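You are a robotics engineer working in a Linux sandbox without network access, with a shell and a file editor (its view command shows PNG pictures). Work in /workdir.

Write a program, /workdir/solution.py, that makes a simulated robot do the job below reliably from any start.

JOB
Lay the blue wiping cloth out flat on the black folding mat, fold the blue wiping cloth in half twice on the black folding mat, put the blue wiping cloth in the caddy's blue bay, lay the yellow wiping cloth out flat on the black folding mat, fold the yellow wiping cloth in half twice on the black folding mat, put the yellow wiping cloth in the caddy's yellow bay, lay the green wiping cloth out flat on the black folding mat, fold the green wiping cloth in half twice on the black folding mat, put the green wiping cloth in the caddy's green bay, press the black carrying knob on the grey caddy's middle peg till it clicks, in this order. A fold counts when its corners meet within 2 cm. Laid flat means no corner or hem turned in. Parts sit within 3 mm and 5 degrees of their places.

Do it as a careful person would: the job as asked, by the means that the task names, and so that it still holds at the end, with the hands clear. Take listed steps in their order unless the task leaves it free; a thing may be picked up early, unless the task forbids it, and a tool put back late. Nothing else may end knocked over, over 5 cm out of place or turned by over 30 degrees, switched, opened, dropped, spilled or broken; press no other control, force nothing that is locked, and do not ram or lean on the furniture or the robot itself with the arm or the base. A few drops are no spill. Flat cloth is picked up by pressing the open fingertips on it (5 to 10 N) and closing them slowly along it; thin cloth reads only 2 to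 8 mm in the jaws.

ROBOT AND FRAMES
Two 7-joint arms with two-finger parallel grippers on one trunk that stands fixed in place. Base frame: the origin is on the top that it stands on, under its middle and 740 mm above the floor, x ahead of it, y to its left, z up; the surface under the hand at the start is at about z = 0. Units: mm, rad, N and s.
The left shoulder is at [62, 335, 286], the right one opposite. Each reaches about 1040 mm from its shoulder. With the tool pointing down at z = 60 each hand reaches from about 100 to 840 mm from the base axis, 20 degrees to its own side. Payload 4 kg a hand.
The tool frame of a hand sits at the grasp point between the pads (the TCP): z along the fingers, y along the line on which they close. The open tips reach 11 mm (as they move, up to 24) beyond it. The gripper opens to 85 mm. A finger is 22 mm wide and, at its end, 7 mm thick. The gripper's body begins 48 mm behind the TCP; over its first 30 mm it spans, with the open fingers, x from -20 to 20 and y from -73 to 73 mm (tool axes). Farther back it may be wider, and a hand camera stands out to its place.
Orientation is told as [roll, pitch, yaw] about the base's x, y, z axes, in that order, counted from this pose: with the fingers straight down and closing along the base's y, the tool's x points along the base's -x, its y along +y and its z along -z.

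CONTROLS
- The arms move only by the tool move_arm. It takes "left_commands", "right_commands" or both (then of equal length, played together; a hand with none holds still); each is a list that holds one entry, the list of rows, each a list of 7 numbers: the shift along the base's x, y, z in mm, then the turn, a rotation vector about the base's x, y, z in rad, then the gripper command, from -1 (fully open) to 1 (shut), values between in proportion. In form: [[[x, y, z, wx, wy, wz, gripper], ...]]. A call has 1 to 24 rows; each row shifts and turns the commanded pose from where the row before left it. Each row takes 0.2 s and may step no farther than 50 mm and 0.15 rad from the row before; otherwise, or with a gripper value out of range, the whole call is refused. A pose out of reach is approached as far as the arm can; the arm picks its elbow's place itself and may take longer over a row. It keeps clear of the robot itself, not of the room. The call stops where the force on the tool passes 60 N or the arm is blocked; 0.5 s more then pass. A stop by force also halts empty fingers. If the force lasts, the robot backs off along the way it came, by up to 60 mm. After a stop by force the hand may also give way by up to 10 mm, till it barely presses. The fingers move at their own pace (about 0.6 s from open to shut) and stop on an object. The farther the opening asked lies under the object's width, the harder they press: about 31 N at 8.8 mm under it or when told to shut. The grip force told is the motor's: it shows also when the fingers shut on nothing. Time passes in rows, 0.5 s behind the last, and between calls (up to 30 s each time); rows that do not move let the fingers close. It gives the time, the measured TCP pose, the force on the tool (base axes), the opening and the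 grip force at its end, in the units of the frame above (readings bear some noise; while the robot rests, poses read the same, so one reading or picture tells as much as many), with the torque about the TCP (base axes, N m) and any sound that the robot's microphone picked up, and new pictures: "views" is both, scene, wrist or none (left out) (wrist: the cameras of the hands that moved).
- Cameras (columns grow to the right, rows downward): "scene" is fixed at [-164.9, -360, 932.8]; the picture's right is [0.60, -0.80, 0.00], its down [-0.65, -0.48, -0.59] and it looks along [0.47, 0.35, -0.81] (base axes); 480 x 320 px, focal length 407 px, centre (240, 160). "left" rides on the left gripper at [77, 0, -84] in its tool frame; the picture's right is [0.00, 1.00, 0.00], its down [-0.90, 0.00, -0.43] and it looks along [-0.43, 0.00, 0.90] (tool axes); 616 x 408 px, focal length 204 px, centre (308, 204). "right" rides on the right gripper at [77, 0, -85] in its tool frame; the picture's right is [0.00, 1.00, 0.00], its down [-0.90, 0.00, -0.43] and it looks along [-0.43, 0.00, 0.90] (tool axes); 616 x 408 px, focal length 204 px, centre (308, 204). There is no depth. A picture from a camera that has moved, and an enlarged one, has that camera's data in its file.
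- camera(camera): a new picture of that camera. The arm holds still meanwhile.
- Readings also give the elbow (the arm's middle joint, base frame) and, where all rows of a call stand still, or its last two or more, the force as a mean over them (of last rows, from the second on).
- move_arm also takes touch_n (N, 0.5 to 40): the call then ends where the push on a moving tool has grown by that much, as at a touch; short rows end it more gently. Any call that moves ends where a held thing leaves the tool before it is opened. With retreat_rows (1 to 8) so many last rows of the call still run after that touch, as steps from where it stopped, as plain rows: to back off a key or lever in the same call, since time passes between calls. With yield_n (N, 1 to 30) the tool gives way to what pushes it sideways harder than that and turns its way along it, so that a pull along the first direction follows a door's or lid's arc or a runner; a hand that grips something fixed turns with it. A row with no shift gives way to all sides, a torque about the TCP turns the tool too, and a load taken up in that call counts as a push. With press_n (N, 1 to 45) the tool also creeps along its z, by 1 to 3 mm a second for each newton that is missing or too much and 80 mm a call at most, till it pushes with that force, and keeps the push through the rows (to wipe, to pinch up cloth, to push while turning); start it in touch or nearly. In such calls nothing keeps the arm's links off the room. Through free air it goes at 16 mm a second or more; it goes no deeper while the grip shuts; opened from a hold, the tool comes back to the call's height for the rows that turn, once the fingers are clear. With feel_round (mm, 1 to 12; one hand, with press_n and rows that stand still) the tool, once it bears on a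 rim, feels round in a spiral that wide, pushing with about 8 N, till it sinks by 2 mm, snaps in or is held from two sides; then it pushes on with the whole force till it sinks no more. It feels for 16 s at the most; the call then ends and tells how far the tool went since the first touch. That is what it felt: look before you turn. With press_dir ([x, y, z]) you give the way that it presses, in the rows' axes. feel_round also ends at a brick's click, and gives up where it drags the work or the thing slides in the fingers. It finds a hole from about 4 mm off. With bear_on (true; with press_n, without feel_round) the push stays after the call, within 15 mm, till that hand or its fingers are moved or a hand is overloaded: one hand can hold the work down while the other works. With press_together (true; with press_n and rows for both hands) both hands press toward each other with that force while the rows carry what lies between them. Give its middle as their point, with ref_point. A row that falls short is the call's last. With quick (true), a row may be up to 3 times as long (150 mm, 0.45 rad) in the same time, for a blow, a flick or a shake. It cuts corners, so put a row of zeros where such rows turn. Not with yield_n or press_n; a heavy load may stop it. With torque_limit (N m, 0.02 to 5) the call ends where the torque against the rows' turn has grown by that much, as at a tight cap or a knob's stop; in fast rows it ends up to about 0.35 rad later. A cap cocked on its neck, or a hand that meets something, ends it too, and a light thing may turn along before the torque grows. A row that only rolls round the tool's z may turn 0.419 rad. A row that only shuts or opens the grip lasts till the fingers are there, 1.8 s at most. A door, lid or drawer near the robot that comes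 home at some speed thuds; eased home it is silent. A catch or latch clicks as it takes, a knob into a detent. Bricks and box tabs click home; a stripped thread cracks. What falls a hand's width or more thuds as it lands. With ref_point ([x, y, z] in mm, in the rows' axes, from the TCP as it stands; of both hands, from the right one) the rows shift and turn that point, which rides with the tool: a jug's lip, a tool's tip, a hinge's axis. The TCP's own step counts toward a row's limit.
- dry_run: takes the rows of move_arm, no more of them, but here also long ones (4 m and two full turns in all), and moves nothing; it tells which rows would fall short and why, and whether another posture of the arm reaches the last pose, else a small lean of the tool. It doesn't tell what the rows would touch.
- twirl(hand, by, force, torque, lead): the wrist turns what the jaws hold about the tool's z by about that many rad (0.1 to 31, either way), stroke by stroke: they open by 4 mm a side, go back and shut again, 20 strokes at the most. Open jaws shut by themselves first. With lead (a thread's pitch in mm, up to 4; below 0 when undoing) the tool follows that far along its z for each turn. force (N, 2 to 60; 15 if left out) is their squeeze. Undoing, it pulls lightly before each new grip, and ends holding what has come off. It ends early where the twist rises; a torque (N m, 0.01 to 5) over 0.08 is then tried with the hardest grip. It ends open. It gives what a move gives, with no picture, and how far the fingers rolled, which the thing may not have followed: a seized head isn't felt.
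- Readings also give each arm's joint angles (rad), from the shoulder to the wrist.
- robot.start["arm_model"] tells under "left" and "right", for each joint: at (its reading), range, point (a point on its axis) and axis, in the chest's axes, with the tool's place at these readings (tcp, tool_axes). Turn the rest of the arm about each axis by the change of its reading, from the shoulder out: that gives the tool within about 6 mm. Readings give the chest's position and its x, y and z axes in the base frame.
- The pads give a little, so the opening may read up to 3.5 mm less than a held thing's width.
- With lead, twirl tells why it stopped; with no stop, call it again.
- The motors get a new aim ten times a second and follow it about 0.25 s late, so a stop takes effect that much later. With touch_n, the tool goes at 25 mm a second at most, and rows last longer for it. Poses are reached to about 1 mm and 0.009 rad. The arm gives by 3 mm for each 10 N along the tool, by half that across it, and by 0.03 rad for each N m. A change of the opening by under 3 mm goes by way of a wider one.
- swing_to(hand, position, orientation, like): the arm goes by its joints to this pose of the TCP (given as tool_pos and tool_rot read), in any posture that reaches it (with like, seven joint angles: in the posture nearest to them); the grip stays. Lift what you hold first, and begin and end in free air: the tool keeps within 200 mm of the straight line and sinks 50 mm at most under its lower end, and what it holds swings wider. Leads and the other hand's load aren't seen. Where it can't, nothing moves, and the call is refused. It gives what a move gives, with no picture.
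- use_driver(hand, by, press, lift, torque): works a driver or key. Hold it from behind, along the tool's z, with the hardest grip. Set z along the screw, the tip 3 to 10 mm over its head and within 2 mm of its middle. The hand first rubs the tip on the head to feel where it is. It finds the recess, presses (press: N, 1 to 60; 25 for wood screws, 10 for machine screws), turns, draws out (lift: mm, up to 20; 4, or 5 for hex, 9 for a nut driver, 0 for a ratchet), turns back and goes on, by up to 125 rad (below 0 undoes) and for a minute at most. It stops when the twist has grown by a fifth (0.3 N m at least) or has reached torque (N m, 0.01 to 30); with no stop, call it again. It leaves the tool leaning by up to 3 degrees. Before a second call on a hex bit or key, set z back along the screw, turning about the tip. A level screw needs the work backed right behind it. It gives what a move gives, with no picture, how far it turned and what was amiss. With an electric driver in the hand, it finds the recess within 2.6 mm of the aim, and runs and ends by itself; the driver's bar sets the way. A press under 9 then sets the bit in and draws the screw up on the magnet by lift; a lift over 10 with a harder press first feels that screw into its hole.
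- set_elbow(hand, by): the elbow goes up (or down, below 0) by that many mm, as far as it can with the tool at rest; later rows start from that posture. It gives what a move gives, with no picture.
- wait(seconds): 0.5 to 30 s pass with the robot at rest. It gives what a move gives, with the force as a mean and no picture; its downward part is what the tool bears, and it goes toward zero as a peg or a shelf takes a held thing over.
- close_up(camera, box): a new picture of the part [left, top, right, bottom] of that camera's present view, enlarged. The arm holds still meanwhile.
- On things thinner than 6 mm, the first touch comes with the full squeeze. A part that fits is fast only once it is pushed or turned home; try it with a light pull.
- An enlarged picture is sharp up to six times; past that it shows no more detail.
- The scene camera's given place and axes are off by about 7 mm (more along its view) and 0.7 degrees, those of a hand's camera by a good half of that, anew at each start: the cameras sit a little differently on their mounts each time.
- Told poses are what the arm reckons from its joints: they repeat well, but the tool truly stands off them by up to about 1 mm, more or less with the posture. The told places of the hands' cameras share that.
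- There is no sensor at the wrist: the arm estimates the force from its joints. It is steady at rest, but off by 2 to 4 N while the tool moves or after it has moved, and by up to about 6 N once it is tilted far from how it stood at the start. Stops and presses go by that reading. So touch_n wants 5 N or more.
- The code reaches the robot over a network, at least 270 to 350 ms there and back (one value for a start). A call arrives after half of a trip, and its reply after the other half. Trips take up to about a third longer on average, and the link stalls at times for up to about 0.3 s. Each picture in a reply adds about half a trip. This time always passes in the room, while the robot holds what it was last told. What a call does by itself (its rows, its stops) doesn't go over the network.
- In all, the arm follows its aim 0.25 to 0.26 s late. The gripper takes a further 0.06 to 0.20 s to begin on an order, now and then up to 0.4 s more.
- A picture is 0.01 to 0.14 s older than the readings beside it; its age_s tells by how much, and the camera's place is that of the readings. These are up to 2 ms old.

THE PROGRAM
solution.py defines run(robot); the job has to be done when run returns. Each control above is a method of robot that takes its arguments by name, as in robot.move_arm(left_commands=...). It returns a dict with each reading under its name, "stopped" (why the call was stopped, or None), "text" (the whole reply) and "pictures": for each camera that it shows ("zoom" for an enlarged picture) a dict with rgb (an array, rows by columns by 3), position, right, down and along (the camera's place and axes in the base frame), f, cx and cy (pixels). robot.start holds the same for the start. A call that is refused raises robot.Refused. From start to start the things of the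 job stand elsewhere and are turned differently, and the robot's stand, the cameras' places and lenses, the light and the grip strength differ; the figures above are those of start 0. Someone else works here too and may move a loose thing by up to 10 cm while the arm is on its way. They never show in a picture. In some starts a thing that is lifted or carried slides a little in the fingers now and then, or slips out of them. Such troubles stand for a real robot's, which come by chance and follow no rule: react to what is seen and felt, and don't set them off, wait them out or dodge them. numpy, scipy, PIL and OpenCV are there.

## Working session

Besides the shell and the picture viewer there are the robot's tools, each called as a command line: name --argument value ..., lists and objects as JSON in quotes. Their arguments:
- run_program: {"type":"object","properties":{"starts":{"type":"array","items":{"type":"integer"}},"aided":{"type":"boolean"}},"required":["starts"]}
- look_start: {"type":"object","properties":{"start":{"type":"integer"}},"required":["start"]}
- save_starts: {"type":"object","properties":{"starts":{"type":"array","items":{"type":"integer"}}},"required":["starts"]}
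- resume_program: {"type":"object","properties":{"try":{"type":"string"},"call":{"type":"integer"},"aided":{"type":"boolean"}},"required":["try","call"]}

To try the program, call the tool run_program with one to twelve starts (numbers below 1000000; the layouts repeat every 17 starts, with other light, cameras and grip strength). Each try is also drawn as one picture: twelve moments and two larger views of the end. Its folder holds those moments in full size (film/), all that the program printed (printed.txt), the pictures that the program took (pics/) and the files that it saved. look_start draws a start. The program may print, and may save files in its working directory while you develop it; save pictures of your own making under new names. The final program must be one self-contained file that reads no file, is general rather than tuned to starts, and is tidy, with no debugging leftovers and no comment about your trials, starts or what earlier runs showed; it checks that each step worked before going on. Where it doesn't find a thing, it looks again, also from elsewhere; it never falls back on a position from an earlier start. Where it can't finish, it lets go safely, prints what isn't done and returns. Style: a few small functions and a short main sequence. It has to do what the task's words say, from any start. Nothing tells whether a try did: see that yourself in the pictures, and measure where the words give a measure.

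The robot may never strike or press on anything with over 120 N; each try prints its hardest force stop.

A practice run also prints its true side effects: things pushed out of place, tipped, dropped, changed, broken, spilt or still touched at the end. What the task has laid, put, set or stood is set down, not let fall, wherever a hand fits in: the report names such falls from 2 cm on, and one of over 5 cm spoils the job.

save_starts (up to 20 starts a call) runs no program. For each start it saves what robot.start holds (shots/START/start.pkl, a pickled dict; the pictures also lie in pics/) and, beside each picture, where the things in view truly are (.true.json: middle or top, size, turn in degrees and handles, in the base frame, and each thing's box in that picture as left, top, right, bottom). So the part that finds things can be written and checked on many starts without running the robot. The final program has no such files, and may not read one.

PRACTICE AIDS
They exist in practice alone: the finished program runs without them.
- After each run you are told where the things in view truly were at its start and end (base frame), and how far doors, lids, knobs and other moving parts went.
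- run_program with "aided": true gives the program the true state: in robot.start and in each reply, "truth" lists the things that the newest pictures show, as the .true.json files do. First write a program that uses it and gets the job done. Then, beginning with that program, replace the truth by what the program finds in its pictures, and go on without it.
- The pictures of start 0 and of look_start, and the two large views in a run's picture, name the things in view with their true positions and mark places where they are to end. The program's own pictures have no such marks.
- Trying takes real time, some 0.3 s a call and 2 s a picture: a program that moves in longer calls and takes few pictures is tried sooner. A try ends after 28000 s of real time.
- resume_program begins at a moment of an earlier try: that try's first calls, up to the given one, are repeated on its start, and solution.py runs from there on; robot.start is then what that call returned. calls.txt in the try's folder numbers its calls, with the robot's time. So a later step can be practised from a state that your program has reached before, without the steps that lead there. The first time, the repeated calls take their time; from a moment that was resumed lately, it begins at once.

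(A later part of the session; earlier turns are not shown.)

```bash
cd /workdir && cat src/d_cloth.py
```

```text
# ---------------------------------------------------------------- handling cloth

def hover(hands, spots, gap, lean=np.zeros(2)):
    """Brings each hand over its spot (place, yaw); the left turns first and then comes in from its side."""
    for hand in HANDS:
        if hand not in spots or (hand == "left" and len(spots) == 2):
            park(hands, hand)
    for hand in sorted(spots, reverse=True):
        place, yaw = spots[hand]
        if hand == "left" and len(spots) == 2:
            hands.travel(hand, np.array([place[0], max(place[1], spots["right"][0][1] + 260)]), 150, yaw, gap, -lean)
            hands.move({hand: [hands.to(hand, place, 90)]})
        else:
            hands.travel(hand, place, 90, yaw, gap, lean)


def closing_yaw(hand, place, way):
    """The handier of the two yaws at which the fingers close along that way."""
    return min(bearing(across(way)), bearing(-across(way)), key=lambda yaw: abs(wrist_turn(hand, place, yaw) - 2.8))


def knead(hands, which, gaps, z=4.0, drift=np.zeros(2)):
    """Presses the fingertips on what lies under them and takes them slowly through these gaps."""
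    steps = [hands.aim[which[0]][6]] * 2
    for gap in gaps + 2 * gaps[-1:]:
        steps += [*np.linspace(steps[-1], gap, round(abs(gap - steps[-1]) / 7) + 1)[1:], gap]
    heights = z - np.maximum(shortening(np.array(steps)) - min(steps[0], 2), 0)
    hands.move({hand: [hands.to(hand, z=heights[0] + up) for up in (20, 0)] for hand in which}, step=35, least=2)
    hands.move({hand: [hands.to(hand, hands.place(hand) + gap * drift + row % 2 * 1.5 * heading(hands.aim[hand][3]),
                                heights[row], gap=gap) for row, gap in enumerate(steps)] for hand in which}, press_n=7)


def pinch(hands, which, z=4.0):
    knead(hands, which, [0], z)
    if any(5 < hands.opening(hand) < 10 for hand in which):
        dbg('THICK', [hands.opening(h) for h in which], [hands.reading[h + '_finger_force'] for h in which])  #D
        hands.move({hand: [hands.to(hand, hands.place(hand) + row % 2 * 1.5 * heading(hands.aim[hand][3]))
                           for row in range(10)] for hand in which}, press_n=5)
    dbg('PINCHED', [hands.opening(h) for h in which], [hands.reading[h + '_finger_force'] for h in which])  #D
    if not hands.holding(which):
        raise Missed("the fingers did not get the cloth")


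def carry(hands, paths, step):
    if not hands.move(paths, step=step) or not hands.holding(paths):
        dbg('LOST', [hands.opening(h) for h in paths], [hands.reading[h + '_finger_force'] for h in paths])  #D
        raise Missed("a hand lost its hold or was stopped on the way")


def drape(hands, ends, way, course):
    """Lowers what hangs from the hands while drawing it that way, through points (distance to the end, height)."""
    paths = {hand: [hands.to(hand, end - way * back, z) for back, z in course] for hand, end in ends.items()}
    carry(hands, {hand: path[:1] for hand, path in paths.items()}, 22)
    tr('up')  #D
    carry(hands, {hand: path[1:] for hand, path in paths.items()}, 20)


def let_go(hands, which, gap=44):
    """Opens the fingers and takes them up."""
    paths = {hand: [hands.to(hand, z=hands.aim[hand][2] + up, gap=gap) for up in (2, 30, 100)] for hand in which}
    if not hands.move(paths, least=3):
        hands.move({hand: path[1:] for hand, path in paths.items()}, least=3)


def set_down(hands):
    """After a step went wrong: lowers whatever is still held and lets go of it."""
    busy = [hand for hand in HANDS if hands.aim[hand][6] < 1]
    high = [hand for hand in busy if hands.aim[hand][2] > 25]
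    if any(hands.holding([hand]) for hand in high):
        hands.move({hand: [hands.to(hand, z=min(70, hands.aim[hand][2]))] for hand in high}, step=30)
        hands.move({hand: [hands.to(hand, z=20)] for hand in high}, step=5, touch_n=8)
    if busy:
        let_go(hands, busy)


# ---------------------------------------------------------------- laying out flat

def clearance(poses):
    """The room between two upright hands, each given as (x, y, yaw)."""
    discs = np.array([[0, 0, 55], [0, 52, 18], [0, -52, 18], [-82, 0, 22]])
    a, b = (pose[:2] + discs[:, :2] @ [heading(pose[2]), across(heading(pose[2]))] for pose in poses)
    return (length(a[:, None] - b) - discs[:, 2:] - discs[:, 2]).min()


def plan_lift(bench, grips, way):
    """For an edge in each hand: the cost and the courses that bring the hands side by side, ready to draw that way."""
    spots = {hand: grip[0] for hand, grip in grips.items()}
    chord, middle = spots["left"] - spots["right"], (spots["left"] + spots["right"]) / 2
    turn = np.arctan2(chord[0], chord[1])
    if abs(turn) > 1.85 or any(length(spots[hand] - SHOULDER[hand][:2]) > 700 for hand in HANDS):
        return None
    parts = np.linspace(0, 1, 5)
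    middles = np.linspace(middle, bench.work - 60 * way, 5)
    halves = heading(bearing(chord) + parts * turn).T * length(chord) / 2
    options = {hand: [] for hand in HANDS}
    for hand, skew, flip in itertools.product(HANDS, (0, 0.3, -0.3, 0.6, -0.6), (0, np.pi)):
        edge, places = bearing(grips[hand][1]), middles + SIGN[hand] * halves
        untwist = (bearing(across(way)) - edge - turn + np.pi) % (2 * np.pi) - np.pi
        yaws = wrist_yaw(hand, spots[hand], edge + skew + flip) + parts * (turn + np.clip(untwist, -1, 1))
        visited = np.r_[places, [places[-1] - 180 * way, places[-1] + 160 * way]] - SHOULDER[hand][:2]
        wrist = SIGN[hand] * (np.r_[yaws, yaws[-1], yaws[-1]] - bearing(visited.T))
        lean = within_reach(hand, np.r_[spots[hand], 0, 0, 0, 0, 0])[4:6]
        tilt = abs(cross(heading(yaws[0]), lean))
        if abs(wrist - np.pi).max() < np.pi - 0.3 and tilt < 0.12 and length(lean) < 0.4:
            options[hand].append((abs(skew) + 6 * tilt + 0.05 * abs(wrist[0] - 2.2), np.c_[places, yaws]))
    pairs = sorted(itertools.product(*options.values()), key=lambda pair: pair[0][0] + pair[1][0])
    for (cost_left, left), (cost_right, right) in pairs:
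        if min(map(clearance, zip(left, right))) > 14:
            return cost_left + cost_right + 0.3 * abs(turn), way, {"left": left, "right": right}
    return None


def likely_hems(cloth):
    """Stretches of the outline, as (promise, first point, last point), that may be one hem of the cloth."""
    count = len(cloth.ring)
    for first, last in itertools.permutations(cloth.corners, 2):
        distance, arc = length(first.point - last.point), (last.index - first.index) % count
        full = np.interp(distance, (152, 215, 236), (0, 0.45, 1))
        fits = 0.03 if distance > SIDE + 12 else 0.2 + 1.8 * min(1, distance / arc) ** 14 * full
        if 140 < arc < 0.55 * count:
            yield (first.trust + 0.05) * (last.trust + 0.05) * fits, first.index + 21, first.index + arc - 21
    for corner, arc in itertools.product(cloth.corners, (150, -150, 175, -175, 200, -200)):
        straight = length(cloth.ring[(corner.index + arc) % count] - corner.point) / abs(arc)
        promise = (corner.trust + 0.05) * 0.35 * min(straight, 1) ** 6 * np.sqrt(abs(arc) / 200)
        yield promise, *sorted((corner.index + 21 * np.sign(arc), corner.index + arc))


def choose_lift(bench, cloth, held_last, chance):
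    """The most promising lift that the hands can do, as (way, courses, length between the hands if it shows)."""
    best, least = None, 0.015 if cloth.spread < 0.42 and len(held_last) != 1 else 0.0005
    for promise, first, last in sorted(likely_hems(cloth), reverse=True):
        grips = cloth.grip(first), cloth.grip(last)
        promise *= (1, 0.6, 0.05 if cloth.spread < 0.85 else 0.3)[sum(any(length(place - old) < 55 for old in held_last) for place, _ in grips)]
        span = length(grips[0][0] - grips[1][0])
        shortened = cloth.box.filled > 0.85 and span < cloth.box.size.max() - 72
        promise *= 0.2 ** (shortened + sum(bench.straddles(*grip) for grip in grips))
        if promise < least or min(abs(place - bench.caddy).max() for place, _ in grips) < 205:
            continue
        for order, way in ((grips, -X), (grips[::-1], X)):
            lift = plan_lift(bench, dict(zip(HANDS, order)), way)
            worth = lift and promise * np.exp(-0.4 * lift[0]) * chance.uniform(0.7, 1)
            if lift and worth > least:
                best, least = (way, lift[2], span if span > max(190, 0.95 * (last - first)) else None), worth
                note = promise, lift[0], grips[0][0], grips[1][0], span, last - first  #D
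    if best: dbg('PAIR', *note)  #D
    return best


def shake(hands):
    swings = (50, -50, 50, -50, 50, -50, 50, -50, -50, 50, 50, 0, 0, 0, 0, 0)
    carry(hands, {hand: [hands.to(hand, hands.place(hand) + swing * X) for swing in swings] for hand in HANDS}, 125)


def hang_and_lay(hands, bench, way, courses, span):
    """Lifts the cloth that both hands hold by an edge, lays it out and tells where it let go.

    The lower hem lands beside the mat, whose edge then catches and opens whatever is tucked under."""
    carry(hands, {hand: [hands.to(hand, pose[:2], z, pose[2]) for pose, z in zip(course, (110, 200, 250, 275, 285))]
                  for hand, course in courses.items()}, 35)
    if span is None:
        hands.move({hand: [hands.to(hand, bench.work - 60 * way + SIGN[hand] * 135 * Y)] for hand in HANDS},
                   step=4, touch_n=5)
        span = length(hands.place("left") - hands.place("right")) - 6
    dbg('SPAN', span, way); tr('up')  #D
    if span > 260 and hands.holding(["right"]):
        let_go(hands, ["left"])
        park(hands, "left")
        return trail(hands, bench)
    shake(hands)
    landing = (bench.mat.centre - bench.work) @ way - bench.mat.size[0] / 2 - 50
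    for course in ([(landing, 245), (landing, 200)],
                   [(landing + 65, 150), (landing + 135, 90), (landing + 185, 52), (65, 35), (100, 10)]):
        carry(hands, {hand: [hands.to(hand, bench.work + ahead * way + SIGN[hand] * span / 2 * Y, z)
                             for ahead, z in course] for hand in HANDS}, 22)
    let_go(hands, HANDS)
    return [hands.place(hand) for hand in HANDS]


def lift_and_lay(hands, bench, way, courses, span):
    """Lays the cloth anew by two points; if one slips, the other hand draws it out rather than leave a heap."""
    hover(hands, {hand: (course[0, :2], course[0, 2]) for hand, course in courses.items()}, 44)
    pinch(hands, HANDS)
    try:
        return hang_and_lay(hands, bench, way, courses, span)
    except Missed:
        back = bench.work - (hands.place("left") + hands.place("right")) / 2
        hands.move({hand: [hands.to(hand, hands.place(hand) + back + 100 * np.sign(back[0]) * X, 25)]
                    for hand in HANDS if hands.aim[hand][6] < 1}, step=22)
        raise


def trail(hands, bench):
    """Lets the cloth hang from the right hand and draws it out slantwise over the mat."""
    way = unit(Y - X)
    end, place = bench.work + 135 * way, hands.place("right")
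    turn = np.clip(wrist_turn("right", place, hands.aim["right"][3]), 1.2, 5)
    carry(hands, {"right": [hands.to("right", z=max(200, hands.aim["right"][2])),
                            hands.to("right", end - 310 * way, 350, 0.5 - turn)]}, 35)
    drape(hands, {"right": end}, way, [(313, 308), (263, 284), (110, 199), (33, 101), (0, 8)])
    let_go(hands, ["right"])
    return [end]


def draw_onto_mat(hands, bench, cloth, chance):
    """Takes the cloth by one corner; slides it onto the mat, or lays it anew if it is there already."""
    toward = np.zeros(2) if bench.mat.holds(cloth.centre, -20) else unit(bench.work - cloth.centre)

    def promise(choice):
        place, way = cloth.grip(choice[1])
        lean = within_reach("right", np.r_[place, 0, 0, 0, 0, 0])[4:6]
        awkward = (6 * abs(cross(way, lean)) + length(lean) + bench.straddles(place, way)
                   + 3 * (abs(place - bench.caddy).max() < 205))
        return choice[0] + (place - cloth.centre) @ toward / 150 - awkward + chance.uniform(0, 0.3)

    choices = [(corner.trust, corner.index + side) for corner in cloth.corners for side in (21, -21)]
    place, way = cloth.grip(max(choices + [(0.1, index) for index in range(0, len(cloth.ring), 30)], key=promise)[1])
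    hover(hands, {"right": (place, closing_yaw("right", place, across(way)))}, 44)
    pinch(hands, ["right"], 3)
    if not toward.any():
        return trail(hands, bench)
    end = bench.work + 105 * toward
    yaw = np.clip(hands.aim["right"][3], -5, -0.3)
    carry(hands, {"right": [hands.to("right", place + 20 * toward, 60), hands.to("right", end - 20 * toward, 60, yaw),
                            hands.to("right", end, 12, yaw)]}, 25)
    let_go(hands, ["right"])
    return [end]


def smooth(hands, bench, corners, goals):
    """Presses on the tips of two opposite corners with the shut fingers and strokes them to their places."""
    def on_mat(corner):
        places = corner.front + np.arange(11, 120)[:, None] * corner.inward
        return places[bench.mat.holds(places, -3).argmax()]

    pairs = dict(zip(HANDS, sorted(zip(corners, goals), key=lambda pair: -pair[1][1])))
    hover(hands, {hand: (on_mat(corner), SIGN[hand] * QUARTER) for hand, (corner, _) in pairs.items()}, 0)
    hands.move({hand: [hands.to(hand, z=25), hands.to(hand, z=5)] for hand in HANDS}, step=35, least=2)
    hands.move({hand: [hands.to(hand), hands.to(hand, hands.place(hand) + goal - corner.ideal - corner.inward)]
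                for hand, (corner, goal) in pairs.items()}, step=8, least=3, press_n=6)
    hands.move({hand: [hands.to(hand, z=110)] for hand in HANDS})


def iron(hands, bench, cure, fold, inward, depth=0.0):
    """Opens what is turned in or pleated at a point of the outline, and presses its crease flat.

    A flap on top is swept out by one finger while the other pins the cloth. A small one underneath is scooped up,
    and stays behind when the fingers open again. A pleat is spread along the hem."""
    hand = "left" if fold[1] > bench.work[1] + 60 else "right"
    yaw = closing_yaw(hand, fold, across(inward) if cure == "spread" else inward)
    if cure == "swept":
        hover(hands, {hand: (fold + (depth + 20) * inward, yaw)}, 0, -0.05 * inward)
        knead(hands, [hand], 12 * [depth + 19] + [min(2 * depth + 28, 80)], drift=-inward / 2)
    elif cure == "scooped":
        hover(hands, {hand: (fold + inward, yaw)}, 32)
        knead(hands, [hand], [8, 36])
    else:
        hover(hands, {hand: (fold + 8 * inward, yaw)}, 12)
        knead(hands, [hand], [56])
    hands.move({hand: [hands.to(hand, z=30)] + [hands.to(hand, fold, z, gap=0) for z in (30, 30, 9, 2, 2, 60)]},
               least=2)


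class Square:
    """A cloth that lies nearly open: its corners, matched to their places on the mat."""

    def __init__(self, bench, cloth, corners):
        self.goals = bench.work + SIDE / 2 * np.array([[1, 0.985], [-1, 1.015], [-1, -0.985], [1, -1.015]]) @ bench.mat.axes
        self.corners = min((corners[k:] + corners[:k] for k in range(4)),
                           key=lambda order: length([corner.ideal for corner in order] - self.goals).sum())
        self.points = points = np.array([corner.ideal for corner in self.corners])
        self.dent = cloth.dent(corners)
        sides, diagonals = length(points - np.roll(points, 1, 0)), length(points[:2] - points[2:])
        self.misses = length(points - self.goals).reshape(2, 2).sum(0) - diagonals
        self.placed = (sides.min() > SIDE - 11 and diagonals.min() > 1.414 * SIDE - 10 and abs(cloth.box.angle) < 0.15
                       and -5 < diagonals[1] - diagonals[0] < 18
                       and bench.mat.holds(cloth.ring, -4).all() and all(corner.sharp for corner in corners))
        self.flat = self.placed and cloth.spread > 0.96 and self.dent[0] < 6
        dbg('SQUARE', sum(c.sharp for c in corners), sides, diagonals, length(points - self.goals), cloth.spread, cloth.creases[:, 2].max(), 'dent', self.dent[0], [c.feat for c in self.corners])  #D

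    def untucked(self, cloth, held):
        """Whether nothing seems to lie underneath, where pressing would crease it, after a lay by these points."""
        def clean(hem, slack):
            corners = [self.corners[slot] for slot in hem]
            return (length(corners[0].ideal - corners[1].ideal) > SIDE - slack
                    and all(corner.sharp or cloth.shows_flap(corner) for corner in corners))

        order = np.argsort(length(self.points - np.mean(held, axis=0)))
        return cloth.spread > 0.88 and clean(order[2:], 11) and (clean(order[:2], 16) or length(held[0] - held[-1]) > 187)


def touch_up(hands, bench, cloth, square, done, chance):
    """Does the next thing that a nearly open cloth needs, if any is left; done lists what it has had so far."""
    blunt = [slot for slot, corner in enumerate(square.corners) if not corner.sharp]
    deeds, (depth, dent, inward) = [deed for deed, _ in done], square.dent
    if depth > 5.5 and cloth.spread > 0.96 and deeds[-1:] == ["smoothed"] and "spread" not in deeds:
        done.append(("spread", []))
        dbg('ACT spread', int(depth), cloth.roughness(dent, 25))  #D
        iron(hands, bench, "spread", dent, inward)
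        return True
    for slot in blunt:
        corner, had = square.corners[slot], [deed for deed, slots in done if slot in slots]
        shows = cloth.shows_flap(corner)
        if had[-1:] == ["smoothed"] or (not had and shows and corner.missing > 12):
            cures = ["swept", "scooped"] if shows or chance.random() < 0.2 else ["scooped", "swept"]
            cure = next((cure for cure in cures if cure not in had), None)
            if not cure or (cure == "scooped" and corner.missing > 13):
                return False
            done.append((cure, [slot]))
            dbg('ACT', 'top' if cure == 'swept' else 'under', slot, int(corner.missing), int(shows))  #D
            iron(hands, bench, cure, corner.front, corner.inward, np.clip(corner.missing, 14, 30))
            return True
    if len(done) > 11 or deeds[-3:] == 3 * ["smoothed"]:
        return False
    first = max((0, 1), key=lambda k: square.misses[k] + 25 * (k in blunt or k + 2 in blunt)
                - 200 * (done[-1:] == [("smoothed", [k, k + 2])]))
    done.append(("smoothed", [first, first + 2]))
    dbg('ACT smooth', first)  #D
    smooth(hands, bench, square.corners[first::2], square.goals[first::2])
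    return True


def lay_flat(hands, bench, colour, chance):
    """Works on the cloth till it lies flat and square on the mat, and returns its corners."""
    done, held, doubts = [], [], 0
    for _ in range(V['rounds']):
        tag(colour + '_see', colour)  #D
        cloth = bench.see_cloth(colour)
        corners = cloth.square()
        tr('see'); vary_lay(); tag('')  #D
        square = corners and Square(bench, cloth, corners)
        if square and square.flat:
            return square.points
        try:
            ready = square and (done or not held or square.untucked(cloth, held) or doubts > 1 and cloth.spread > 0.88)
            doubts = 0 if ready else doubts + (cloth.spread > 0.88)
            if ready and touch_up(hands, bench, cloth, square, done, chance):
                continue
            lift = bench.mat.holds(cloth.centre, 10) and choose_lift(bench, cloth, [] if done else held, chance)
            dbg('ACT', *(('lift',) if lift else ('draw',)))  #D
            done = []
            held = lift_and_lay(hands, bench, *lift) if lift else draw_onto_mat(hands, bench, cloth, chance)
        except (Failed, hands.robot.Refused) as trouble:
            dbg('FAILED', trouble)  #D
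            set_down(hands)
    raise Failed(f"the {colour} cloth would not lie flat")
```

```bash
cd /workdir && cat src/b_see.py src/c_look.py src/f_knob.py
```

```text
# ---------------------------------------------------------------- seeing

class Plan:
    """A picture redrawn on a level plane, one pixel to the millimetre."""

    def __init__(self, picture, centre, half=260, z=4.0):
        self.picture, self.origin = picture, centre - half
        x, y = np.meshgrid(*(start + np.arange(2 * half) for start in self.origin))
        self.points = np.dstack([x, y])
        rays = np.dstack([x, y, np.full_like(x, z)]) - picture["position"]
        slopes = rays @ np.c_[picture["right"], picture["down"]] / np.maximum(rays @ picture["along"], 1)[..., None]
        pixels = (picture["f"] * slopes + (picture["cx"] - 0.5, picture["cy"] - 0.5)).astype(np.float32)
        above_fingers = slopes[..., 1] < 0.16
        self.seen = ((pixels >= 0) & (pixels <= picture["rgb"].shape[1::-1])).all(2) & above_fingers
        rgb = cv2.remap(np.float32(picture["rgb"]), pixels, None, cv2.INTER_LINEAR, borderMode=cv2.BORDER_REPLICATE)
        rgb = cv2.GaussianBlur(rgb, (0, 0), 0.6)
        greys = rgb[self.seen & (np.ptp(rgb, axis=2) < 0.3 * rgb.max(2))]
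        cast = np.median(greys / greys.mean(1, keepdims=True), axis=0) if len(greys) else 1.0
        self.rgb = np.float32(rgb / cast)
        self.hue, self.saturation, self.value = cv2.split(cv2.cvtColor(self.rgb, cv2.COLOR_RGB2HSV))

    def coloured(self, colour):
        low, high = HUES[colour]
        vivid = (self.saturation > 0.28) & (self.saturation * self.value > 14)
        return self.seen & vivid & (self.hue > low) & (self.hue < high)

    def dark(self):
        return self.seen & (self.value < 0.55 * np.percentile(self.value[self.seen], 75)) & (self.saturation < 0.3)

    def outlines(self, mask, least):
        """The outlines of the patches of at least that area, largest first, anticlockwise in 1 mm steps."""
        mask = cv2.morphologyEx(np.uint8(mask), cv2.MORPH_CLOSE, np.ones((3, 3), np.uint8))
        mask = cv2.morphologyEx(mask, cv2.MORPH_OPEN, np.ones((3, 3), np.uint8))
        found = cv2.findContours(mask, cv2.RETR_EXTERNAL, cv2.CHAIN_APPROX_NONE)[0]
        rings = []
        for contour in sorted(found, key=cv2.contourArea, reverse=True):
            if cv2.contourArea(contour) > least:
                ring = gaussian_filter1d(contour[::-1, 0] + self.origin, 1.0, axis=0, mode="wrap")
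                along = np.cumsum(length(ring - np.roll(ring, 1, 0)))
                rings.append(np.column_stack([np.interp(np.arange(along[-1]), along, part, period=along[-1])
                                              for part in ring.T]))
        return rings


class Box:
    """The smallest rectangle round some points; its first axis is the one nearest to x."""

    def __init__(self, points):
        angle = np.radians((cv2.minAreaRect(np.float32(points))[2] + 45) % 90 - 45)
        self.angle, self.axes = angle, np.array([heading(angle), across(heading(angle))])
        local = points @ self.axes.T
        self.centre, self.size = (local.min(0) + local.max(0)) / 2 @ self.axes, np.ptp(local, axis=0)
        self.filled = area(points) / self.size.prod()

    def holds(self, points, margin=0.0):
        return (abs((points - self.centre) @ self.axes.T) < self.size / 2 + margin).all(-1)


def area(ring):
    return cv2.contourArea(np.float32(ring))


def find_mat(picture, centre):
    plan = Plan(picture, centre, z=2)
    dark = cv2.morphologyEx(np.uint8(plan.dark()), cv2.MORPH_OPEN, np.ones((9, 9), np.uint8))
    for ring in plan.outlines(dark, 25000):
        box = Box(cv2.convexHull(np.float32(ring))[:, 0])
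        if SIDE + 20 < box.size.min() and box.size.max() < 420 and box.filled > 0.9:
            return box
    return None


def find_label(plan, colour):
    """The coloured square on the floor of a bay."""
    for ring in plan.outlines(plan.coloured(colour), 5000):
        box = Box(cv2.convexHull(np.float32(ring))[:, 0])
        if 100 < box.size.min() and box.size.max() < 125 and box.filled > 0.9:
            return box
    return None


def find_disc(plan, radius, darker, allowed):
    """The middle of the best round edge; of a dark thing, only the side away from the camera shows."""
    light = cv2.GaussianBlur(np.log(plan.rgb.mean(2) + 10), (0, 0), 0.7)
    slope = np.dstack(np.gradient(light if darker else -light)[::-1])
    away = plan.points - plan.picture["position"][:2]
    total, count = 0.0, 0.0
    for way in map(heading, np.linspace(0, 2 * np.pi, 24, endpoint=False)):
        edge = (slope @ way) ** 3 / (length(slope) ** 3 + 0.012 ** 3) * plan.seen
        shows = (away @ way > -0.4 * length(away)) | (not darker)
        total += shows * cv2.warpAffine(edge, np.c_[np.eye(2), -radius * way], edge.shape)
        count += shows
    score = cv2.GaussianBlur(total / count, (0, 0), 0.8) * allowed
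    dbg('disc', score.max())  #D
    if score.max() < 0.4:
        return None
    best = plan.points[np.unravel_index(score.argmax(), score.shape)]
    near = length(plan.points - best) < 3
    return np.average(plan.points[near], axis=0, weights=np.maximum(score[near], 0) ** 4)


def find_knob(picture, centre, half):
    plan = Plan(picture, centre, half, z=51)
    small, large = (cv2.getStructuringElement(cv2.MORPH_ELLIPSE, (size, size)) for size in (23, 71))
    value = cv2.GaussianBlur(plan.value, (0, 0), 1.5)
    spot = cv2.morphologyEx(value, cv2.MORPH_CLOSE, large) / (cv2.dilate(value, small) + 1) * plan.seen
    spot *= cv2.blur(plan.saturation, (15, 15)) < 0.35
    dbg('spot', spot.max())  #D
    return find_disc(plan, 17.7, True, spot > max(1.2, spot.max() ** 0.6))


def find_peg(picture, centre, half):
    return find_disc(Plan(picture, centre, half, z=WALL), 11.6, False, True)


def fit_line(points):
    middle = points.mean(0)
    way = np.linalg.svd(points - middle, full_matrices=False)[2][0]
    way *= np.sign(way @ (points[-1] - points[0]))
    return middle, way, abs(cross(points - middle, way)).max()


def meeting_point(ring, index, offsets):
    """Where the outline's stretches on both sides of a point would meet, their directions, and how bent they are."""
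    (p, u, bent_p), (q, v, bent_q) = (fit_line(ring.take(index + side * offsets, 0, mode="wrap")) for side in (1, -1))
    return p + u * cross(q - p, v) / max(cross(u, v), 0.1), u, v, max(bent_p, bent_q)


class Corner:
    """A bend in a cloth's outline, and how much it looks like one of the cloth's own corners."""

    def __init__(self, cloth, index, turns):
        ring = cloth.ring
        meeting, u, v, bent = meeting_point(ring, index, np.arange(3, 21))
        blunt, angle = length(ring - meeting).min(), np.degrees(np.arccos(np.clip(u @ v, -1, 1)))
        self.index, self.point = index, meeting if blunt < 4 else ring[index]
        runs = [9 + np.argmax(np.r_[abs(turns.take(index + side * np.arange(9, 240), mode="wrap")) > 0.42, True])
                for side in (1, -1)]
        doubt = (min(abs(angle - 87) / 14, 2.0 if angle < 87 else 5.0) + max(blunt - 2, 0) / 3 + bent
                 + 8 * cloth.roughness(ring[index], 42) + 40 / (min(runs) + 20))
        self.trust = 1 / (1 + np.exp(doubt - 3))
        ideal, u, v, _ = meeting_point(ring, index, np.arange(45, 100))
        self.inward, near = unit(u + v), ring.take(index + np.arange(-60, 61), 0, mode="wrap")
        depths = (near - ideal) @ self.inward
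        self.missing = depths.min()
        self.sharp = 68 < angle < 112 and blunt < 4 and self.missing < 11
        front = near[depths < self.missing + 7].mean(0)
        self.front = self.point if self.sharp else front - ((front - ideal) @ self.inward - self.missing) * self.inward
        self.ideal = self.point if self.sharp else ideal
        self.feat = [angle, blunt, self.missing, length(ideal - self.point)]  #D


class Cloth:
    """A cloth as seen from above."""

    def __init__(self, plan, ring):
        self.ring, self.box, self.spread = ring, Box(ring), area(ring) / SIDE ** 2
        mask = cv2.fillPoly(np.zeros(plan.seen.shape, np.uint8), [np.int32(np.round(ring - plan.origin))], 1)
        self.centre = plan.points[mask > 0].mean(0)
        self.whole = plan.seen[cv2.dilate(mask, np.ones((5, 5))) > 0].all()
        weight, inner = np.float32(cv2.erode(mask, np.ones((3, 3)))), cv2.erode(mask, np.ones((7, 7))) > 0
        fine, coarse = (cv2.GaussianBlur(np.log(plan.rgb + 15) * weight[..., None], (0, 0), blur)[inner]
                        / cv2.GaussianBlur(weight, (0, 0), blur)[inner][:, None] for blur in (1.2, 4))
        self.creases = np.c_[plan.points[inner], abs(fine - coarse).max(1)]
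        before, after = ring - np.roll(ring, 8, 0), np.roll(ring, -8, 0) - ring
        turns = np.arctan2(cross(before, after), (before * after).sum(1))
        self.corners = [Corner(self, i, turns) for i in np.flatnonzero(turns > 0.5)
                        if turns[i] >= turns.take(range(i - 9, i + 10), mode="wrap").max()]

    def farthest(self, way):
        return self.ring[(self.ring @ way).argmax()]

    def nearest(self, place):
        return self.ring[length(self.ring - place).argmin()]

    def roughness(self, place, radius):
        near = self.creases[length(self.creases[:, :2] - place) < radius, 2]
        return np.percentile(np.r_[near, 1.0], 95)

    def shows_flap(self, corner):
        return self.roughness(corner.front, max(corner.missing, 14) + 8) > 0.065

    def dent(self, corners):
        """The deepest dent in the hems between these corners, as (depth, point, inward)."""
        dents = []
        for first, last in zip(corners, corners[1:] + corners[:1]):
            hem = np.roll(self.ring, -first.index, 0)[4:(last.index - first.index) % len(self.ring) - 3]
            inward = across(unit(last.point - first.point))
            for reach in (18, 30):
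                depths = (hem[reach:-reach] - (hem[:-2 * reach] + hem[2 * reach:]) / 2) @ inward
                dents.append((depths.max(), hem[reach + depths.argmax()], inward))
        return max(dents, key=lambda dent: dent[0])

    def square(self):
        """The four corners, anticlockwise, if the cloth lies nearly open."""
        if self.spread < 0.72 or len(self.corners) < 4:
            return None
        best = max(itertools.combinations(self.corners, 4), key=lambda four: area([one.point for one in four]))
        points = np.array([corner.point for corner in best])
        sides = length(points - np.roll(points, 1, 0))
        return list(best) if 180 < sides.min() and sides.max() < 256 and area(points) > 0.85 * area(self.ring) else None

    def grip(self, index):
        """Where to pinch the edge at this point of the outline, and which way the edge runs there."""
        middle, way, _ = fit_line(self.ring.take(range(index - 11, index + 12), 0, mode="wrap"))
        return middle + 18 * across(way), way


# ---------------------------------------------------------------- looking about

def look(hands, hand, centre, radius, level=0.0, height=306.0, turned=None, aside=0.0):
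    """A picture from nearly straight above a place."""
    yaw = SIGN[hand] * (QUARTER * turned if turned else np.clip(SIGN[hand] * hands.aim[hand][3], 0.9, 4.75))
    place = centre + heading(yaw) * (77 - 0.3 * radius) + aside * X
    hands.travel(hand, np.minimum(place, (600, 410)), height, yaw)
    return hands.picture(hand, np.r_[centre, level], radius)


def search(what, places, find):
    """Looks at one place after the other till the thing is found."""
    for place in places:
        found = find(np.array(place, float))
        if found is not None:
            return found
    raise Failed(f"{what} was not found")


def around(centre, reach):
    return [centre + reach * way for way in (0, X, -X, -Y, 0.3 * Y)]


def park(hands, hand):
    """Takes an empty hand up and to its own side of the work."""
    place, shoulder = np.array([420.0, 200.0 if hand == "left" else -400.0]), SHOULDER[hand][:2]
    if hands.aim[hand][2] < 100:
        hands.move({hand: [hands.to(hand, z=110)]})
    if length(hands.place("left") - hands.place("right")) < 190:
        hands.move({hand: [hands.to(hand, hands.place(hand) + 130 * SIGN[hand] * Y)]})
    if SIGN[hand] * (place - hands.place(hand))[1] > 1:
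        yaw = hands.aim[hand][3] + bearing(place - shoulder) - bearing(hands.place(hand) - shoulder)
        hands.travel(hand, place, 200, yaw)


def calibrate(hands, hand, centre, radius, level, height, find):
    """Sees one thing from three poses, which tells how the camera sits on the hand."""
    terms, places = [], []
    for turned, aside in ((3, 0), (1, 0.35 * height), (1, -0.35 * height)):
        picture = look(hands, hand, centre, radius, level, height, turned, aside)
        found, eye = find(picture), picture["position"]
        if found is None:
            return None
        slope = (found - eye[:2]) / (eye[2] - level)
        terms.append(np.c_[np.eye(2), np.c_[np.eye(2), slope] @ attitude(hands.measured(hand)).as_matrix()])
        places.append(found)
    solution = np.linalg.lstsq(np.vstack(terms), np.concatenate(places), rcond=None)[0]
    dbg('CALIB', hand, np.round(solution, 1).tolist().__str__())  #D
    if length(solution[2:]) > 30:
        return None
    hands.camera_error[hand][0] += solution[2:]
    return solution[:2]


def calibrate_near(hands, hand, mat):
    """Sees a corner of the mat from near by, where a camera that sits askew errs otherwise than from afar."""
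    corner = mat.centre + mat.size / 2 @ mat.axes
    plan = Plan(look(hands, hand, corner, 22, 2, 80, 1), corner, 22, z=2)
    for ring in plan.outlines(plan.dark(), 100)[:1]:
        miss = ring.max(0) - corner
        dbg('NEAR', miss, corner)  #D
        if length(miss) < 10:
            hands.camera_error[hand][1] += attitude(hands.measured(hand)).inv().apply([*miss, 0])


class Bench:
    """Where the mat and the caddy stand."""

    def __init__(self, hands):
        self.hands = hands
        hands.swing("left", np.array([420.0, 220.0]), 280, QUARTER)
        hands.swing("right", np.array([400.0, -200.0]), 306, -QUARTER)
        tag('mat')  #D
        rough = search("the mat", around(np.array([340.0, -100.0]), 90), self.see_mat)
        middle = search("the mat's middle", around(rough.centre, 20), lambda place: calibrate(
            hands, "right", place, 220, 2, 306, lambda picture: getattr(find_mat(picture, place), "centre", None)))
        self.mat = search("the mat", around(middle, 20), self.see_mat)
        self.work = self.mat.centre + np.clip([360, -85] - self.mat.centre, -12, [25, 10])
        dbg('MAT', self.mat.centre, self.mat.size)  #D
        calibrate_near(hands, "right", self.mat)
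        park(hands, "right")
        tag('caddy')  #D
        self.caddy = search("the caddy", around(np.array([360.0, 220.0]), 80), self.see_caddy)
        search("the peg", around(self.caddy, 10), lambda place: calibrate(
            hands, "left", place, 40, WALL, 130, lambda picture: find_peg(picture, place, 40)))

    def straddles(self, place, way):
        """Whether fingers that close across this way would jam the cloth against the mat's edge."""
        return self.mat.holds(place + 28 * across(way)) != self.mat.holds(place - 28 * across(way))

    def see_mat(self, place):
        return find_mat(look(self.hands, "right", place, 240, turned=1), place)

    def see_caddy(self, place):
        """The caddy's middle, which lies between the two bays that are farthest apart."""
        plan = Plan(look(self.hands, "left", place, 240, turned=1), place)
        labels = [find_label(plan, colour) for colour in HUES]
        if None in labels:
            return None
        pairs = itertools.combinations([label.centre for label in labels], 2)
        middle = np.mean(max(pairs, key=lambda pair: length(pair[0] - pair[1])), axis=0)
        self.bays = {colour: label.axes @ (label.centre - middle) for colour, label in zip(HUES, labels)}
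        self.axes = labels[0].axes
        return middle

    def see_bay(self, colour, places, height=306.0):
        """A bay's label, which also tells where the caddy stands by now."""
        label = search(f"the {colour} bay", places, lambda place: find_label(
            Plan(look(self.hands, "left", place, 220, height=height, turned=1), place), colour))
        self.caddy, self.axes = label.centre - self.bays[colour] @ label.axes, label.axes
        return label

    def see_knob(self):
        """The knob, found from afar and then measured from near by."""
        def find(place):
            rough = find_knob(look(self.hands, "left", place, 230, turned=1), place, 230)
            return None if rough is None else find_knob(look(self.hands, "left", rough, 55, 51, 150, 1), rough, 55)

        park(self.hands, "right")
        return search("the knob", around(self.caddy + 40 * X, 120), find)

    def see_peg(self):
        self.caddy = search("the peg", around(self.caddy, 70), lambda place: find_peg(
            look(self.hands, "left", place, 50, WALL, 130, 1), place, 50))
        return self.caddy

    def see_cloth(self, colour, place=None, radius=200):
        """The cloth, wherever it lies outside the caddy."""
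        def find(place, radius=240, again=True):
            plan = Plan(look(self.hands, "right", place, radius), place, radius + 20)
            outside = abs(plan.points - self.caddy).max(2) > 160
            rings = plan.outlines(plan.coloured(colour) & outside, 1500)
            cloth = Cloth(plan, rings[0]) if rings else None
            return find(cloth.centre, again=False) if cloth and again and not cloth.whole else cloth

        park(self.hands, "left")
        elsewhere = around(self.mat.centre - 280 * Y, 100) + around(self.mat.centre, 100)
        return find(self.work if place is None else place, radius) or search(f"the {colour} cloth", elsewhere, find)


# ---------------------------------------------------------------- the knob

def over_knob(hands, place, z, gap):
    """The left hand's pose for a knob at that place; it leans so that the elbow keeps off the room's wall."""
    return hands.to("left", place + 2 * Y, z, QUARTER, 0.27 * Y, gap)


def has_knob(hands):
    return 31 < hands.opening("left") < 39


def pick_knob(hands, bench):
    for _ in range(4):
        tag('knob', 'black carry')  #D
        knob = bench.see_knob()
        dbg('KNOB', knob); tr('knob'); tag('')  #D
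        hands.move({"left": [over_knob(hands, knob, z, 56) for z in (100, 62)]})
        if hands.move({"left": [over_knob(hands, knob, 40, 56)]}, step=5, touch_n=10) or hands.aim["left"][2] < 44:
            hands.move({"left": [hands.to("left", gap=0)]}, least=3)
            hands.move({"left": [hands.to("left", z=110)]}, step=25)
            if has_knob(hands):
                return
        let_go(hands, ["left"], 56)
    raise Failed("the knob could not be picked up")


def lower_knob(hands, place, above, lowest):
    """Brings the knob over a place and down till it bears on something."""
    hands.move({"left": [over_knob(hands, place, z, 0) for z in (110, above)]}, step=25)
    hands.move({"left": [hands.to("left", z=lowest)]}, step=3, touch_n=6)


def stand_knob_aside(hands, bench):
    """Stands the held knob in the bay that has no label."""
    lower_knob(hands, bench.caddy - sum(bench.bays.values()) @ bench.axes, 55, 36)
    let_go(hands, ["left"], 56)


def clear_bay(hands, bench, colour):
    """Finds a bay, and takes the knob out of it if it stands there."""
    for _ in range(4):
        tag('bay')  #D
        knob = bench.see_knob()
        if abs(bench.axes @ (knob - bench.caddy) - bench.bays[colour]).max() > 82:
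            return bench.see_bay(colour, around(bench.caddy - 20 * Y, 70))
        pick_knob(hands, bench)
        stand_knob_aside(hands, bench)
        tag('', colour)  #D
    raise Failed(f"the knob is in the {colour} bay")


def press_knob_on(hands, bench):
    """Sets the knob on the peg and presses till the click is heard."""
    for _ in range(5):
        pick_knob(hands, bench)
        tag('peg')  #D
        peg = bench.see_peg()
        dbg('PEG', peg); tag('')  #D
        hands.clicked = False
        lower_knob(hands, peg, 100, 72)
        for options in ({"press_n": 25, "feel_round": 6}, {"press_n": 40, "feel_round": 10}):
            if has_knob(hands) and not hands.clicked:
                hands.move({"left": [hands.measured("left")]}, least=3, press_dir=[0, 0, -1], **options)
        tr('felt')  #D
        if hands.clicked:
            return let_go(hands, ["left"], 60)
        hands.move({"left": [hands.to("left", z=110)]}, step=5)
        if has_knob(hands):
            stand_knob_aside(hands, bench)
    raise Failed("the knob did not click onto the peg")


# ---------------------------------------------------------------- the job

def run(robot):
    hands, chance = Hands(robot), np.random.default_rng(0)
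    to_do = [f"folding and stowing the {colour} cloth" for colour in HUES] + ["pressing the knob on"]
    try:
        bench = Bench(hands)
        for colour in V['colours']:
            put_away(hands, bench, colour, chance)
            to_do.pop(0)
        press_knob_on(hands, bench)
        dbg('DONE'); tag('final'); look(hands, "left", bench.caddy, 190, turned=1)  #D
    except (Failed, Stuck, robot.Refused) as trouble:
        print(f"Stopped: {trouble}. Not done: {', '.join(to_do)}.")
        with contextlib.suppress(Failed, Stuck, robot.Refused):
            set_down(hands)
```

```bash
cd /workdir && cat dev/build.sh dev/vars.py dev/full.py dev/proxy.py dev/ed.py; cat dev/t10.py; nproc
```

```text
#!/bin/bash
cd /workdir; cat src/[a-z]_*.py dev/vars.py $1 dev/proxy.py > solution.py; python3 -m py_compile solution.py && date
python3 /workdir/dev/lint.py

V = dict(colours=['blue', 'yellow', 'green'], rounds=20, tries=1, tmax=1000)
def _pick(*a): return a[_RNG.integers(len(a))]
def vary_lay():
    if _ST['t'] > V['tmax']: raise TimeoutError
    V['endz'] = 10; V['shake'] = 1; V['low'] = 60
def vary_fold():
    V['end']=20; V['pull']=_pick(1.5,3); V['nipz']=_pick(10,13); V['place']=_pick(56,42)
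V['tmax']=1500; V['tries']=8


# ---- dev logging
import pickle as _pk, time as _tm, re as _re, traceback as _tb
_LOG = open('log.txt', 'w'); _REC = []; _ST = dict(n=0, tag='', name='blue', truth={}, t=0)
def _f(v):
    if isinstance(v, (np.ndarray, list, tuple)) and len(v) and not isinstance(v[0], (str, dict)):
        try: return str(np.round(np.asarray(v, float), 2 if np.abs(v).max() < 8 else 0).tolist()).replace('.0,', ',').replace('.0]', ']').replace(' ', '')
        except Exception: return str(v)
    return f'{v:.2f}' if isinstance(v, (float, np.floating)) else str(v)
def dbg(*a): print('  ', *map(_f, a), file=_LOG, flush=True)
def tag(t, name=None):
    _ST['tag'] = t
    if name: _ST['name'] = name
def true(name):
    return next((t for n, t in _ST['truth'].items() if n.startswith(name)), None)
def tr(label):
    t = true(_ST['name'])
    if t and 'own_corners' in t:
        c = np.array(t['own_corners']); sp = max(np.linalg.norm(a - b) for a in c[:, :2] for b in c[:, :2])
        dbg('TRUTH', _ST['name'], label, c, 'open', t['lies_open'], 'top', int(t['top_z']), 'spread', int(sp), 'c', t['centre'], 't', int(_ST['t']))
    elif t: dbg('TRUTH', label, {k: v for k, v in t.items() if k not in ('box', 'size', 'name')})
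class _Proxy:
    def __init__(s, robot):
        s.r = robot; s.start = robot.start; s.Refused = robot.Refused; s.t0 = _tm.time()
        _ST['truth'].update({t['name']: t for t in robot.start.get('truth') or []})
    def __getattr__(s, name):
        def call(**kw):
            _ST['n'] += 1; n = _ST['n']
            try: r = getattr(s.r, name)(**kw)
            except s.r.Refused as e:
                print(f'#{n} {name} REFUSED', str(e)[:300], file=_LOG, flush=True); raise
            _ST['truth'].update({t['name']: t for t in r.get('truth') or []}); _ST['t'] = r.get('t', _ST['t'])
            r2 = dict(r); r2['pictures'] = {}
            for c, pic in (r.get('pictures') or {}).items():
                cv2.imwrite(f"c{n:03d}_{_ST['tag']}.jpg", pic['rgb'][:, :, ::-1], [1, 95]); r2['pictures'][c] = {k: v for k, v in pic.items() if k != 'rgb'}
            _REC.append((n, _ST['tag'], r2))
            hs = [h for h in ('left', 'right') if h + '_commands' in kw or kw.get('hand') == h]
            line = f"#{n} [{_tm.time() - s.t0:.0f}] t={_ST['t']} {name[:5]} {_ST['tag']} " + ' '.join(
                f"{h[0]}={_f(r[h + '_tool_pos'])} y{r[h + '_tool_rot'][2]:.1f} F{_f([int(x) for x in r[h + '_contact_force']])} o={r[h + '_opening']}/{r[h + '_finger_force']} e{_f(r[h + '_elbow'][:2])}" for h in hs)
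            print(line, file=_LOG)
            for l in r['text'].split('\n'):
                if l.strip() and not _re.match(r'(left|right)_|t:|chest|taken|.*joints allow|.*has an f|stops so far|hardest press|.*changed by as much', l): print('   TEXT', l[:260], file=_LOG)
            _LOG.flush()
            return r
        return call
_run = run
def run(robot):
    global _RNG
    _RNG = np.random.default_rng(int(abs(sum(robot.start['left_tool_pos']) * 10 + sum(robot.start['right_tool_pos']) * 1000)))
    try: _run(_Proxy(robot))
    except TimeoutError: pass
    except Exception:
        dbg('EXC', _tb.format_exc()); print(_tb.format_exc()[-400:])
    finally: _pk.dump(_REC, open('log.pkl', 'wb'))
def sub(p,*pairs):
    p='/workdir/src/'+p+'.py' if '/' not in p else p; s=open(p).read()
    for a,b in zip(pairs[::2],pairs[1::2]):
        assert s.count(a)==1,(p,a,s.count(a)); s=s.replace(a,b)
    open(p,'w').write(s)
def span(p,a,b,new):
    p='/workdir/src/'+p+'.py' if '/' not in p else p; s=open(p).read(); i=s.index(a); j=s.index(b,i+1) if b else len(s)
    open(p,'w').write(s[:i]+new+s[j:])
import glob,re,sys,numpy as np
def sp3(c): return np.linalg.norm(c[:,None]-c[None],axis=2).max()
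def halves(c,top):
    d=c[top].mean(0)-c[~top].mean(0); return f'({d[0]:.0f},{d[1]:.0f})'
for d in sorted(glob.glob(f'runs/{sys.argv[1]}*')):
    k=0; out=''
    for l in open(d+'/log.txt'):
        if l[0]=='#': n=int(l.split()[0][1:])
        if 'ACT fold' in l: k=1; out=d.split('start')[1]+f' #{n} p'+l.split()[-1][:3]; f=0
        if not k: continue
        w=l.split() or ['']
        if 'FOLDED' in l:
            f+=1
            if f==2: out+=f' {w[1]} {w[2]}'
        if w and w[0] in('GRIP','CLAMP'): out+=f' {w[0][0].lower()}{float(w[1]):.1f}'
        if 'TRUTH' in l and 'knob' in l.split()[1]: continue
        if 'TRUTH' in l: c=np.array(eval(w[3]),float)
        if 'TRUTH' in l and ' folded ' in l:
            D=np.sort(np.linalg.norm(c[:,None]-c[None],axis=2),1)
            if f==1: top=c[:,1]<c[:,1].mean()
            out+=f' {w[1][0]} f1={D[:,1].max():.0f}' if f==1 else f' #{n} f2={sp3(c):.0f}{halves(c,top)}'
        if 'ACT stow' in l: out+=' | '+','.join(w[2:]); f=3
        if f==3 and 'PINCHED' in l: out+=' o'+w[1][1:4]
        if f==3 and 'TRUTH' in l and w[2] in('pinch','clamp','up','laid'): out+=f' {w[2][0]}={sp3(c):.0f}'
        if 'TRUTH' in l and ' bay ' in l: out+=f' BAY {w[9]}/{sp3(c):.0f} op{w[5]} z{w[7]}'
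        if 'STOWED' in l: print(out,*w[1:4]); k=0
        if 'FAILED' in l: print(out,l.strip()[:50]); k=0
2
```

```bash
cd /workdir && grep "RES " runs/095*/log.txt | cut -c1-260 | sed 's/runs.095_start//; s/.log.txt: *//' ; grep -n -A22 "RES slide" runs/095_start38/log.txt | cut -c1-170
```

```text
14RES slide 6 7 [320,-66,5]
14RES b 72 46 0.48 [127,129] 0.98 sp 7 g 0.00 [0,0] FAIL nip
14RES b 60 32 0.36 [128,129] 0.97 sp 7 g 10.00 [2,0] c 3.20 [-3,6] 20 up 17 dn 20 go 8 pat 8 [-7,-9] top 14
14RES a 60 32 0.39 [127,131] 0.96 sp 8 g 0.00 [0,1] FAIL nip
23RES slide 46 44 [309,-77,8]
28RES slide 14 12 [315,-72,5]
28RES b 60 32 0.46 [130,134] 0.93 sp 12 g 3.20 [0,0] c 3.20 [-6,5] 15 green up 15 dn 23 go 20 pat 20 [-12,-2] top 23 end 20
31RES slide 7 7 [320,-68,5]
31RES a 60 32 0.49 [126,128] 0.98 sp 7 g 2.40 [8,0] c 3.10 [2,8] 21 up 21 dn 21 go 18 pat 18 [-4,-10] top 17
31RES a 72 32 0.52 [128,127] 0.96 sp 18 g 2.40 [2,0] c 3.10 [-6,7] 24 up 24 dn 26 go 19 pat 19 [-8,-6] top 20
31RES a 60 32 0.52 [127,129] 0.96 sp 19 g 2.40 [4,0] c 3.10 [-1,2] 23 yellow up 22 dn 23 go 20 pat 20 [-15,1] top 37 end 20
38RES slide 32 32 [311,-69,5]
38RES a 72 46 0.42 [128,131] 0.96 sp 32 g 0.00 [0,0] FAIL nip
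38RES a 60 46 0.48 [129,131] 0.96 sp 31 g 0.00 [-2,1] FAIL nip
38RES b 72 32 0.41 [128,131] 0.96 sp 30 g 0.00 [0,2] FAIL nip
42RES slide 11 10 [309,-70,5]
42RES b 60 46 0.44 [129,128] 0.97 sp 10 g 3.90 [1,0] c 3.10 [-4,-1] 12 up 18 dn 12 go 12 pat 12 [-6,-11] top 16
42RES a 60 32 0.52 [129,130] 0.95 sp 12 g 3.10 [0,0] c 3.10 [0,2] 14 yellow up 17 dn 25 go 12 pat 11 [-13,-5] top 23 end 11
8RES slide 8 8 [318,-69,5]
8RES a 72 32 0.48 [129,129] 0.96 sp 8 g 3.60 [10,0] c 3.10 [8,4] 23 up 23 dn 24 go 18 pat 15 [-13,-11] top 28
8RES b 72 46 0.49 [113,133] 0.90 sp 15 g 0.00 [0,0] FAIL nip
201:   RES slide 32 32 [311,-69,5]
202-#146 [565] t=403.7 move_ p r=[334,-103,330] y-1.1 F[1,0,0] o=70.4/0.1 e[129,-334]
203-#147 [566] t=403.7 close p 
204-#148 [568] t=407.0 swing  r=[419,-400,194] y-2.6 F[1,1,0] o=70.4/0.1 e[167,-378]
205-#149 [569] t=409.1 move_  l=[390,-76,112] y2.0 F[1,0,-2] o=56.4/0.1 e[247,95]
206-#150 [579] t=414.7 move_  l=[390,-77,26] y2.0 F[0,0,0] o=0.0/25.0 e[401,129]
207-#151 [584] t=417.3 move_  l=[388,-76,125] y2.0 F[2,0,-2] o=44.4/0.1 e[378,143]
208-   RES a 72 46 0.42 [128,131] 0.96 sp 32 g 0.00 [0,0] FAIL nip
209-#152 [586] t=420.6 swing p l=[420,200,224] y2.6 F[1,-2,-2] o=44.4/0.0 e[173,313]
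210-#153 [588] t=423.3 move_ p r=[283,-90,330] y-2.6 F[1,1,0] o=70.4/0.1 e[90,-329]
211-#154 [589] t=423.3 close p 
212-#155 [591] t=426.4 move_  r=[419,-399,194] y-2.6 F[1,-2,0] o=70.4/0.0 e[167,-381]
213-#156 [592] t=428.0 move_  l=[400,-74,113] y2.0 F[1,-1,-1] o=56.4/0.0 e[332,188]
214-#157 [602] t=433.6 move_  l=[397,-75,26] y2.1 F[0,0,-1] o=0.0/24.6 e[455,243]
215-#158 [606] t=436.2 move_  l=[396,-75,124] y2.1 F[1,0,-2] o=44.4/0.0 e[434,253]
216-   RES a 60 46 0.48 [129,131] 0.96 sp 31 g 0.00 [-2,1] FAIL nip
217-#159 [608] t=439.9 swing  l=[366,241,330] y1.6 F[0,-2,-2] o=44.4/0.1 e[87,331]
218-#160 [608] t=439.9 close  
219-#161 [610] t=443.1 move_ p r=[283,-91,330] y-2.6 F[2,0,-1] o=70.4/0.1 e[90,-331]
220-#162 [611] t=443.1 close p 
221-#163 [612] t=446.2 move_  r=[419,-399,194] y-2.6 F[0,-1,0] o=70.4/0.1 e[166,-380]
222-#164 [614] t=448.6 move_  l=[392,-82,113] y2.0 F[0,0,-2] o=59.1/0.1 e[305,156]
223-#165 [624] t=454.7 move_  l=[375,-91,32] y2.0 F[1,2,-2] o=18.9/0.0 e[445,197]
```

```bash
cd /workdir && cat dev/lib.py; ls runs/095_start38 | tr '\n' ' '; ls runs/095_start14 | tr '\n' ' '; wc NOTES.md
```

```text
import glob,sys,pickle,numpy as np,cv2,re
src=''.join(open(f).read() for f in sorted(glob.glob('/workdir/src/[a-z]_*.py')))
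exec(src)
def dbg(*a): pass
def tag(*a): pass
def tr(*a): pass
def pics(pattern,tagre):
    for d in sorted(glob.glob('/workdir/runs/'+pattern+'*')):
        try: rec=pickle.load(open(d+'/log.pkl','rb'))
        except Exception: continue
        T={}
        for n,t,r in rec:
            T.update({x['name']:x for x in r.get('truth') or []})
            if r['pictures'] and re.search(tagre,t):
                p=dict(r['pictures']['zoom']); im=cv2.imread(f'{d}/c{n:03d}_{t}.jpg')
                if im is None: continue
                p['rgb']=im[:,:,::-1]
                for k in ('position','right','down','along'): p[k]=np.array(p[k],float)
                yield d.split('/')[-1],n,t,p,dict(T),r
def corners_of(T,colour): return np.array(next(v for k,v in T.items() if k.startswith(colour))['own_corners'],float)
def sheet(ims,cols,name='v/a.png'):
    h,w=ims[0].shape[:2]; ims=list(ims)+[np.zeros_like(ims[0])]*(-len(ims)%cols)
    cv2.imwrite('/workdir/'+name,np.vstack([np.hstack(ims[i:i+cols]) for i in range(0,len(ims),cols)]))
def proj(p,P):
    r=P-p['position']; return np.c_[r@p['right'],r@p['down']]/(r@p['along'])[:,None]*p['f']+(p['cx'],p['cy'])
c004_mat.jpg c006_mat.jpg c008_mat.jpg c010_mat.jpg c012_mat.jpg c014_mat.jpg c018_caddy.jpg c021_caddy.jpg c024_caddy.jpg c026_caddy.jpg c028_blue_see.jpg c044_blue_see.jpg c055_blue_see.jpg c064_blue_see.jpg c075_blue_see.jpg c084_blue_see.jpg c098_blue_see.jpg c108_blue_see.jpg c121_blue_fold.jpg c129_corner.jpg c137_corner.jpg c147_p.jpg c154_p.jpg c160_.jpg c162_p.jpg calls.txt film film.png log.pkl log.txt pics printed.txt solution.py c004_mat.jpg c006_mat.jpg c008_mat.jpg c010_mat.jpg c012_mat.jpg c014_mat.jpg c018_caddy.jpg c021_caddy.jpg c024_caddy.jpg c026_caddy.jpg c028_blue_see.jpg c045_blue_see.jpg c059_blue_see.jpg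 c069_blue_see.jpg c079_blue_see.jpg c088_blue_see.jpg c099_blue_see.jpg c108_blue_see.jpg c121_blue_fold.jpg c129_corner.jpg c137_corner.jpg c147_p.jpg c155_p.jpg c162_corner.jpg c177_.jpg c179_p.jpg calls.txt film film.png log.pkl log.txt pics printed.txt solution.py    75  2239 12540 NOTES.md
```

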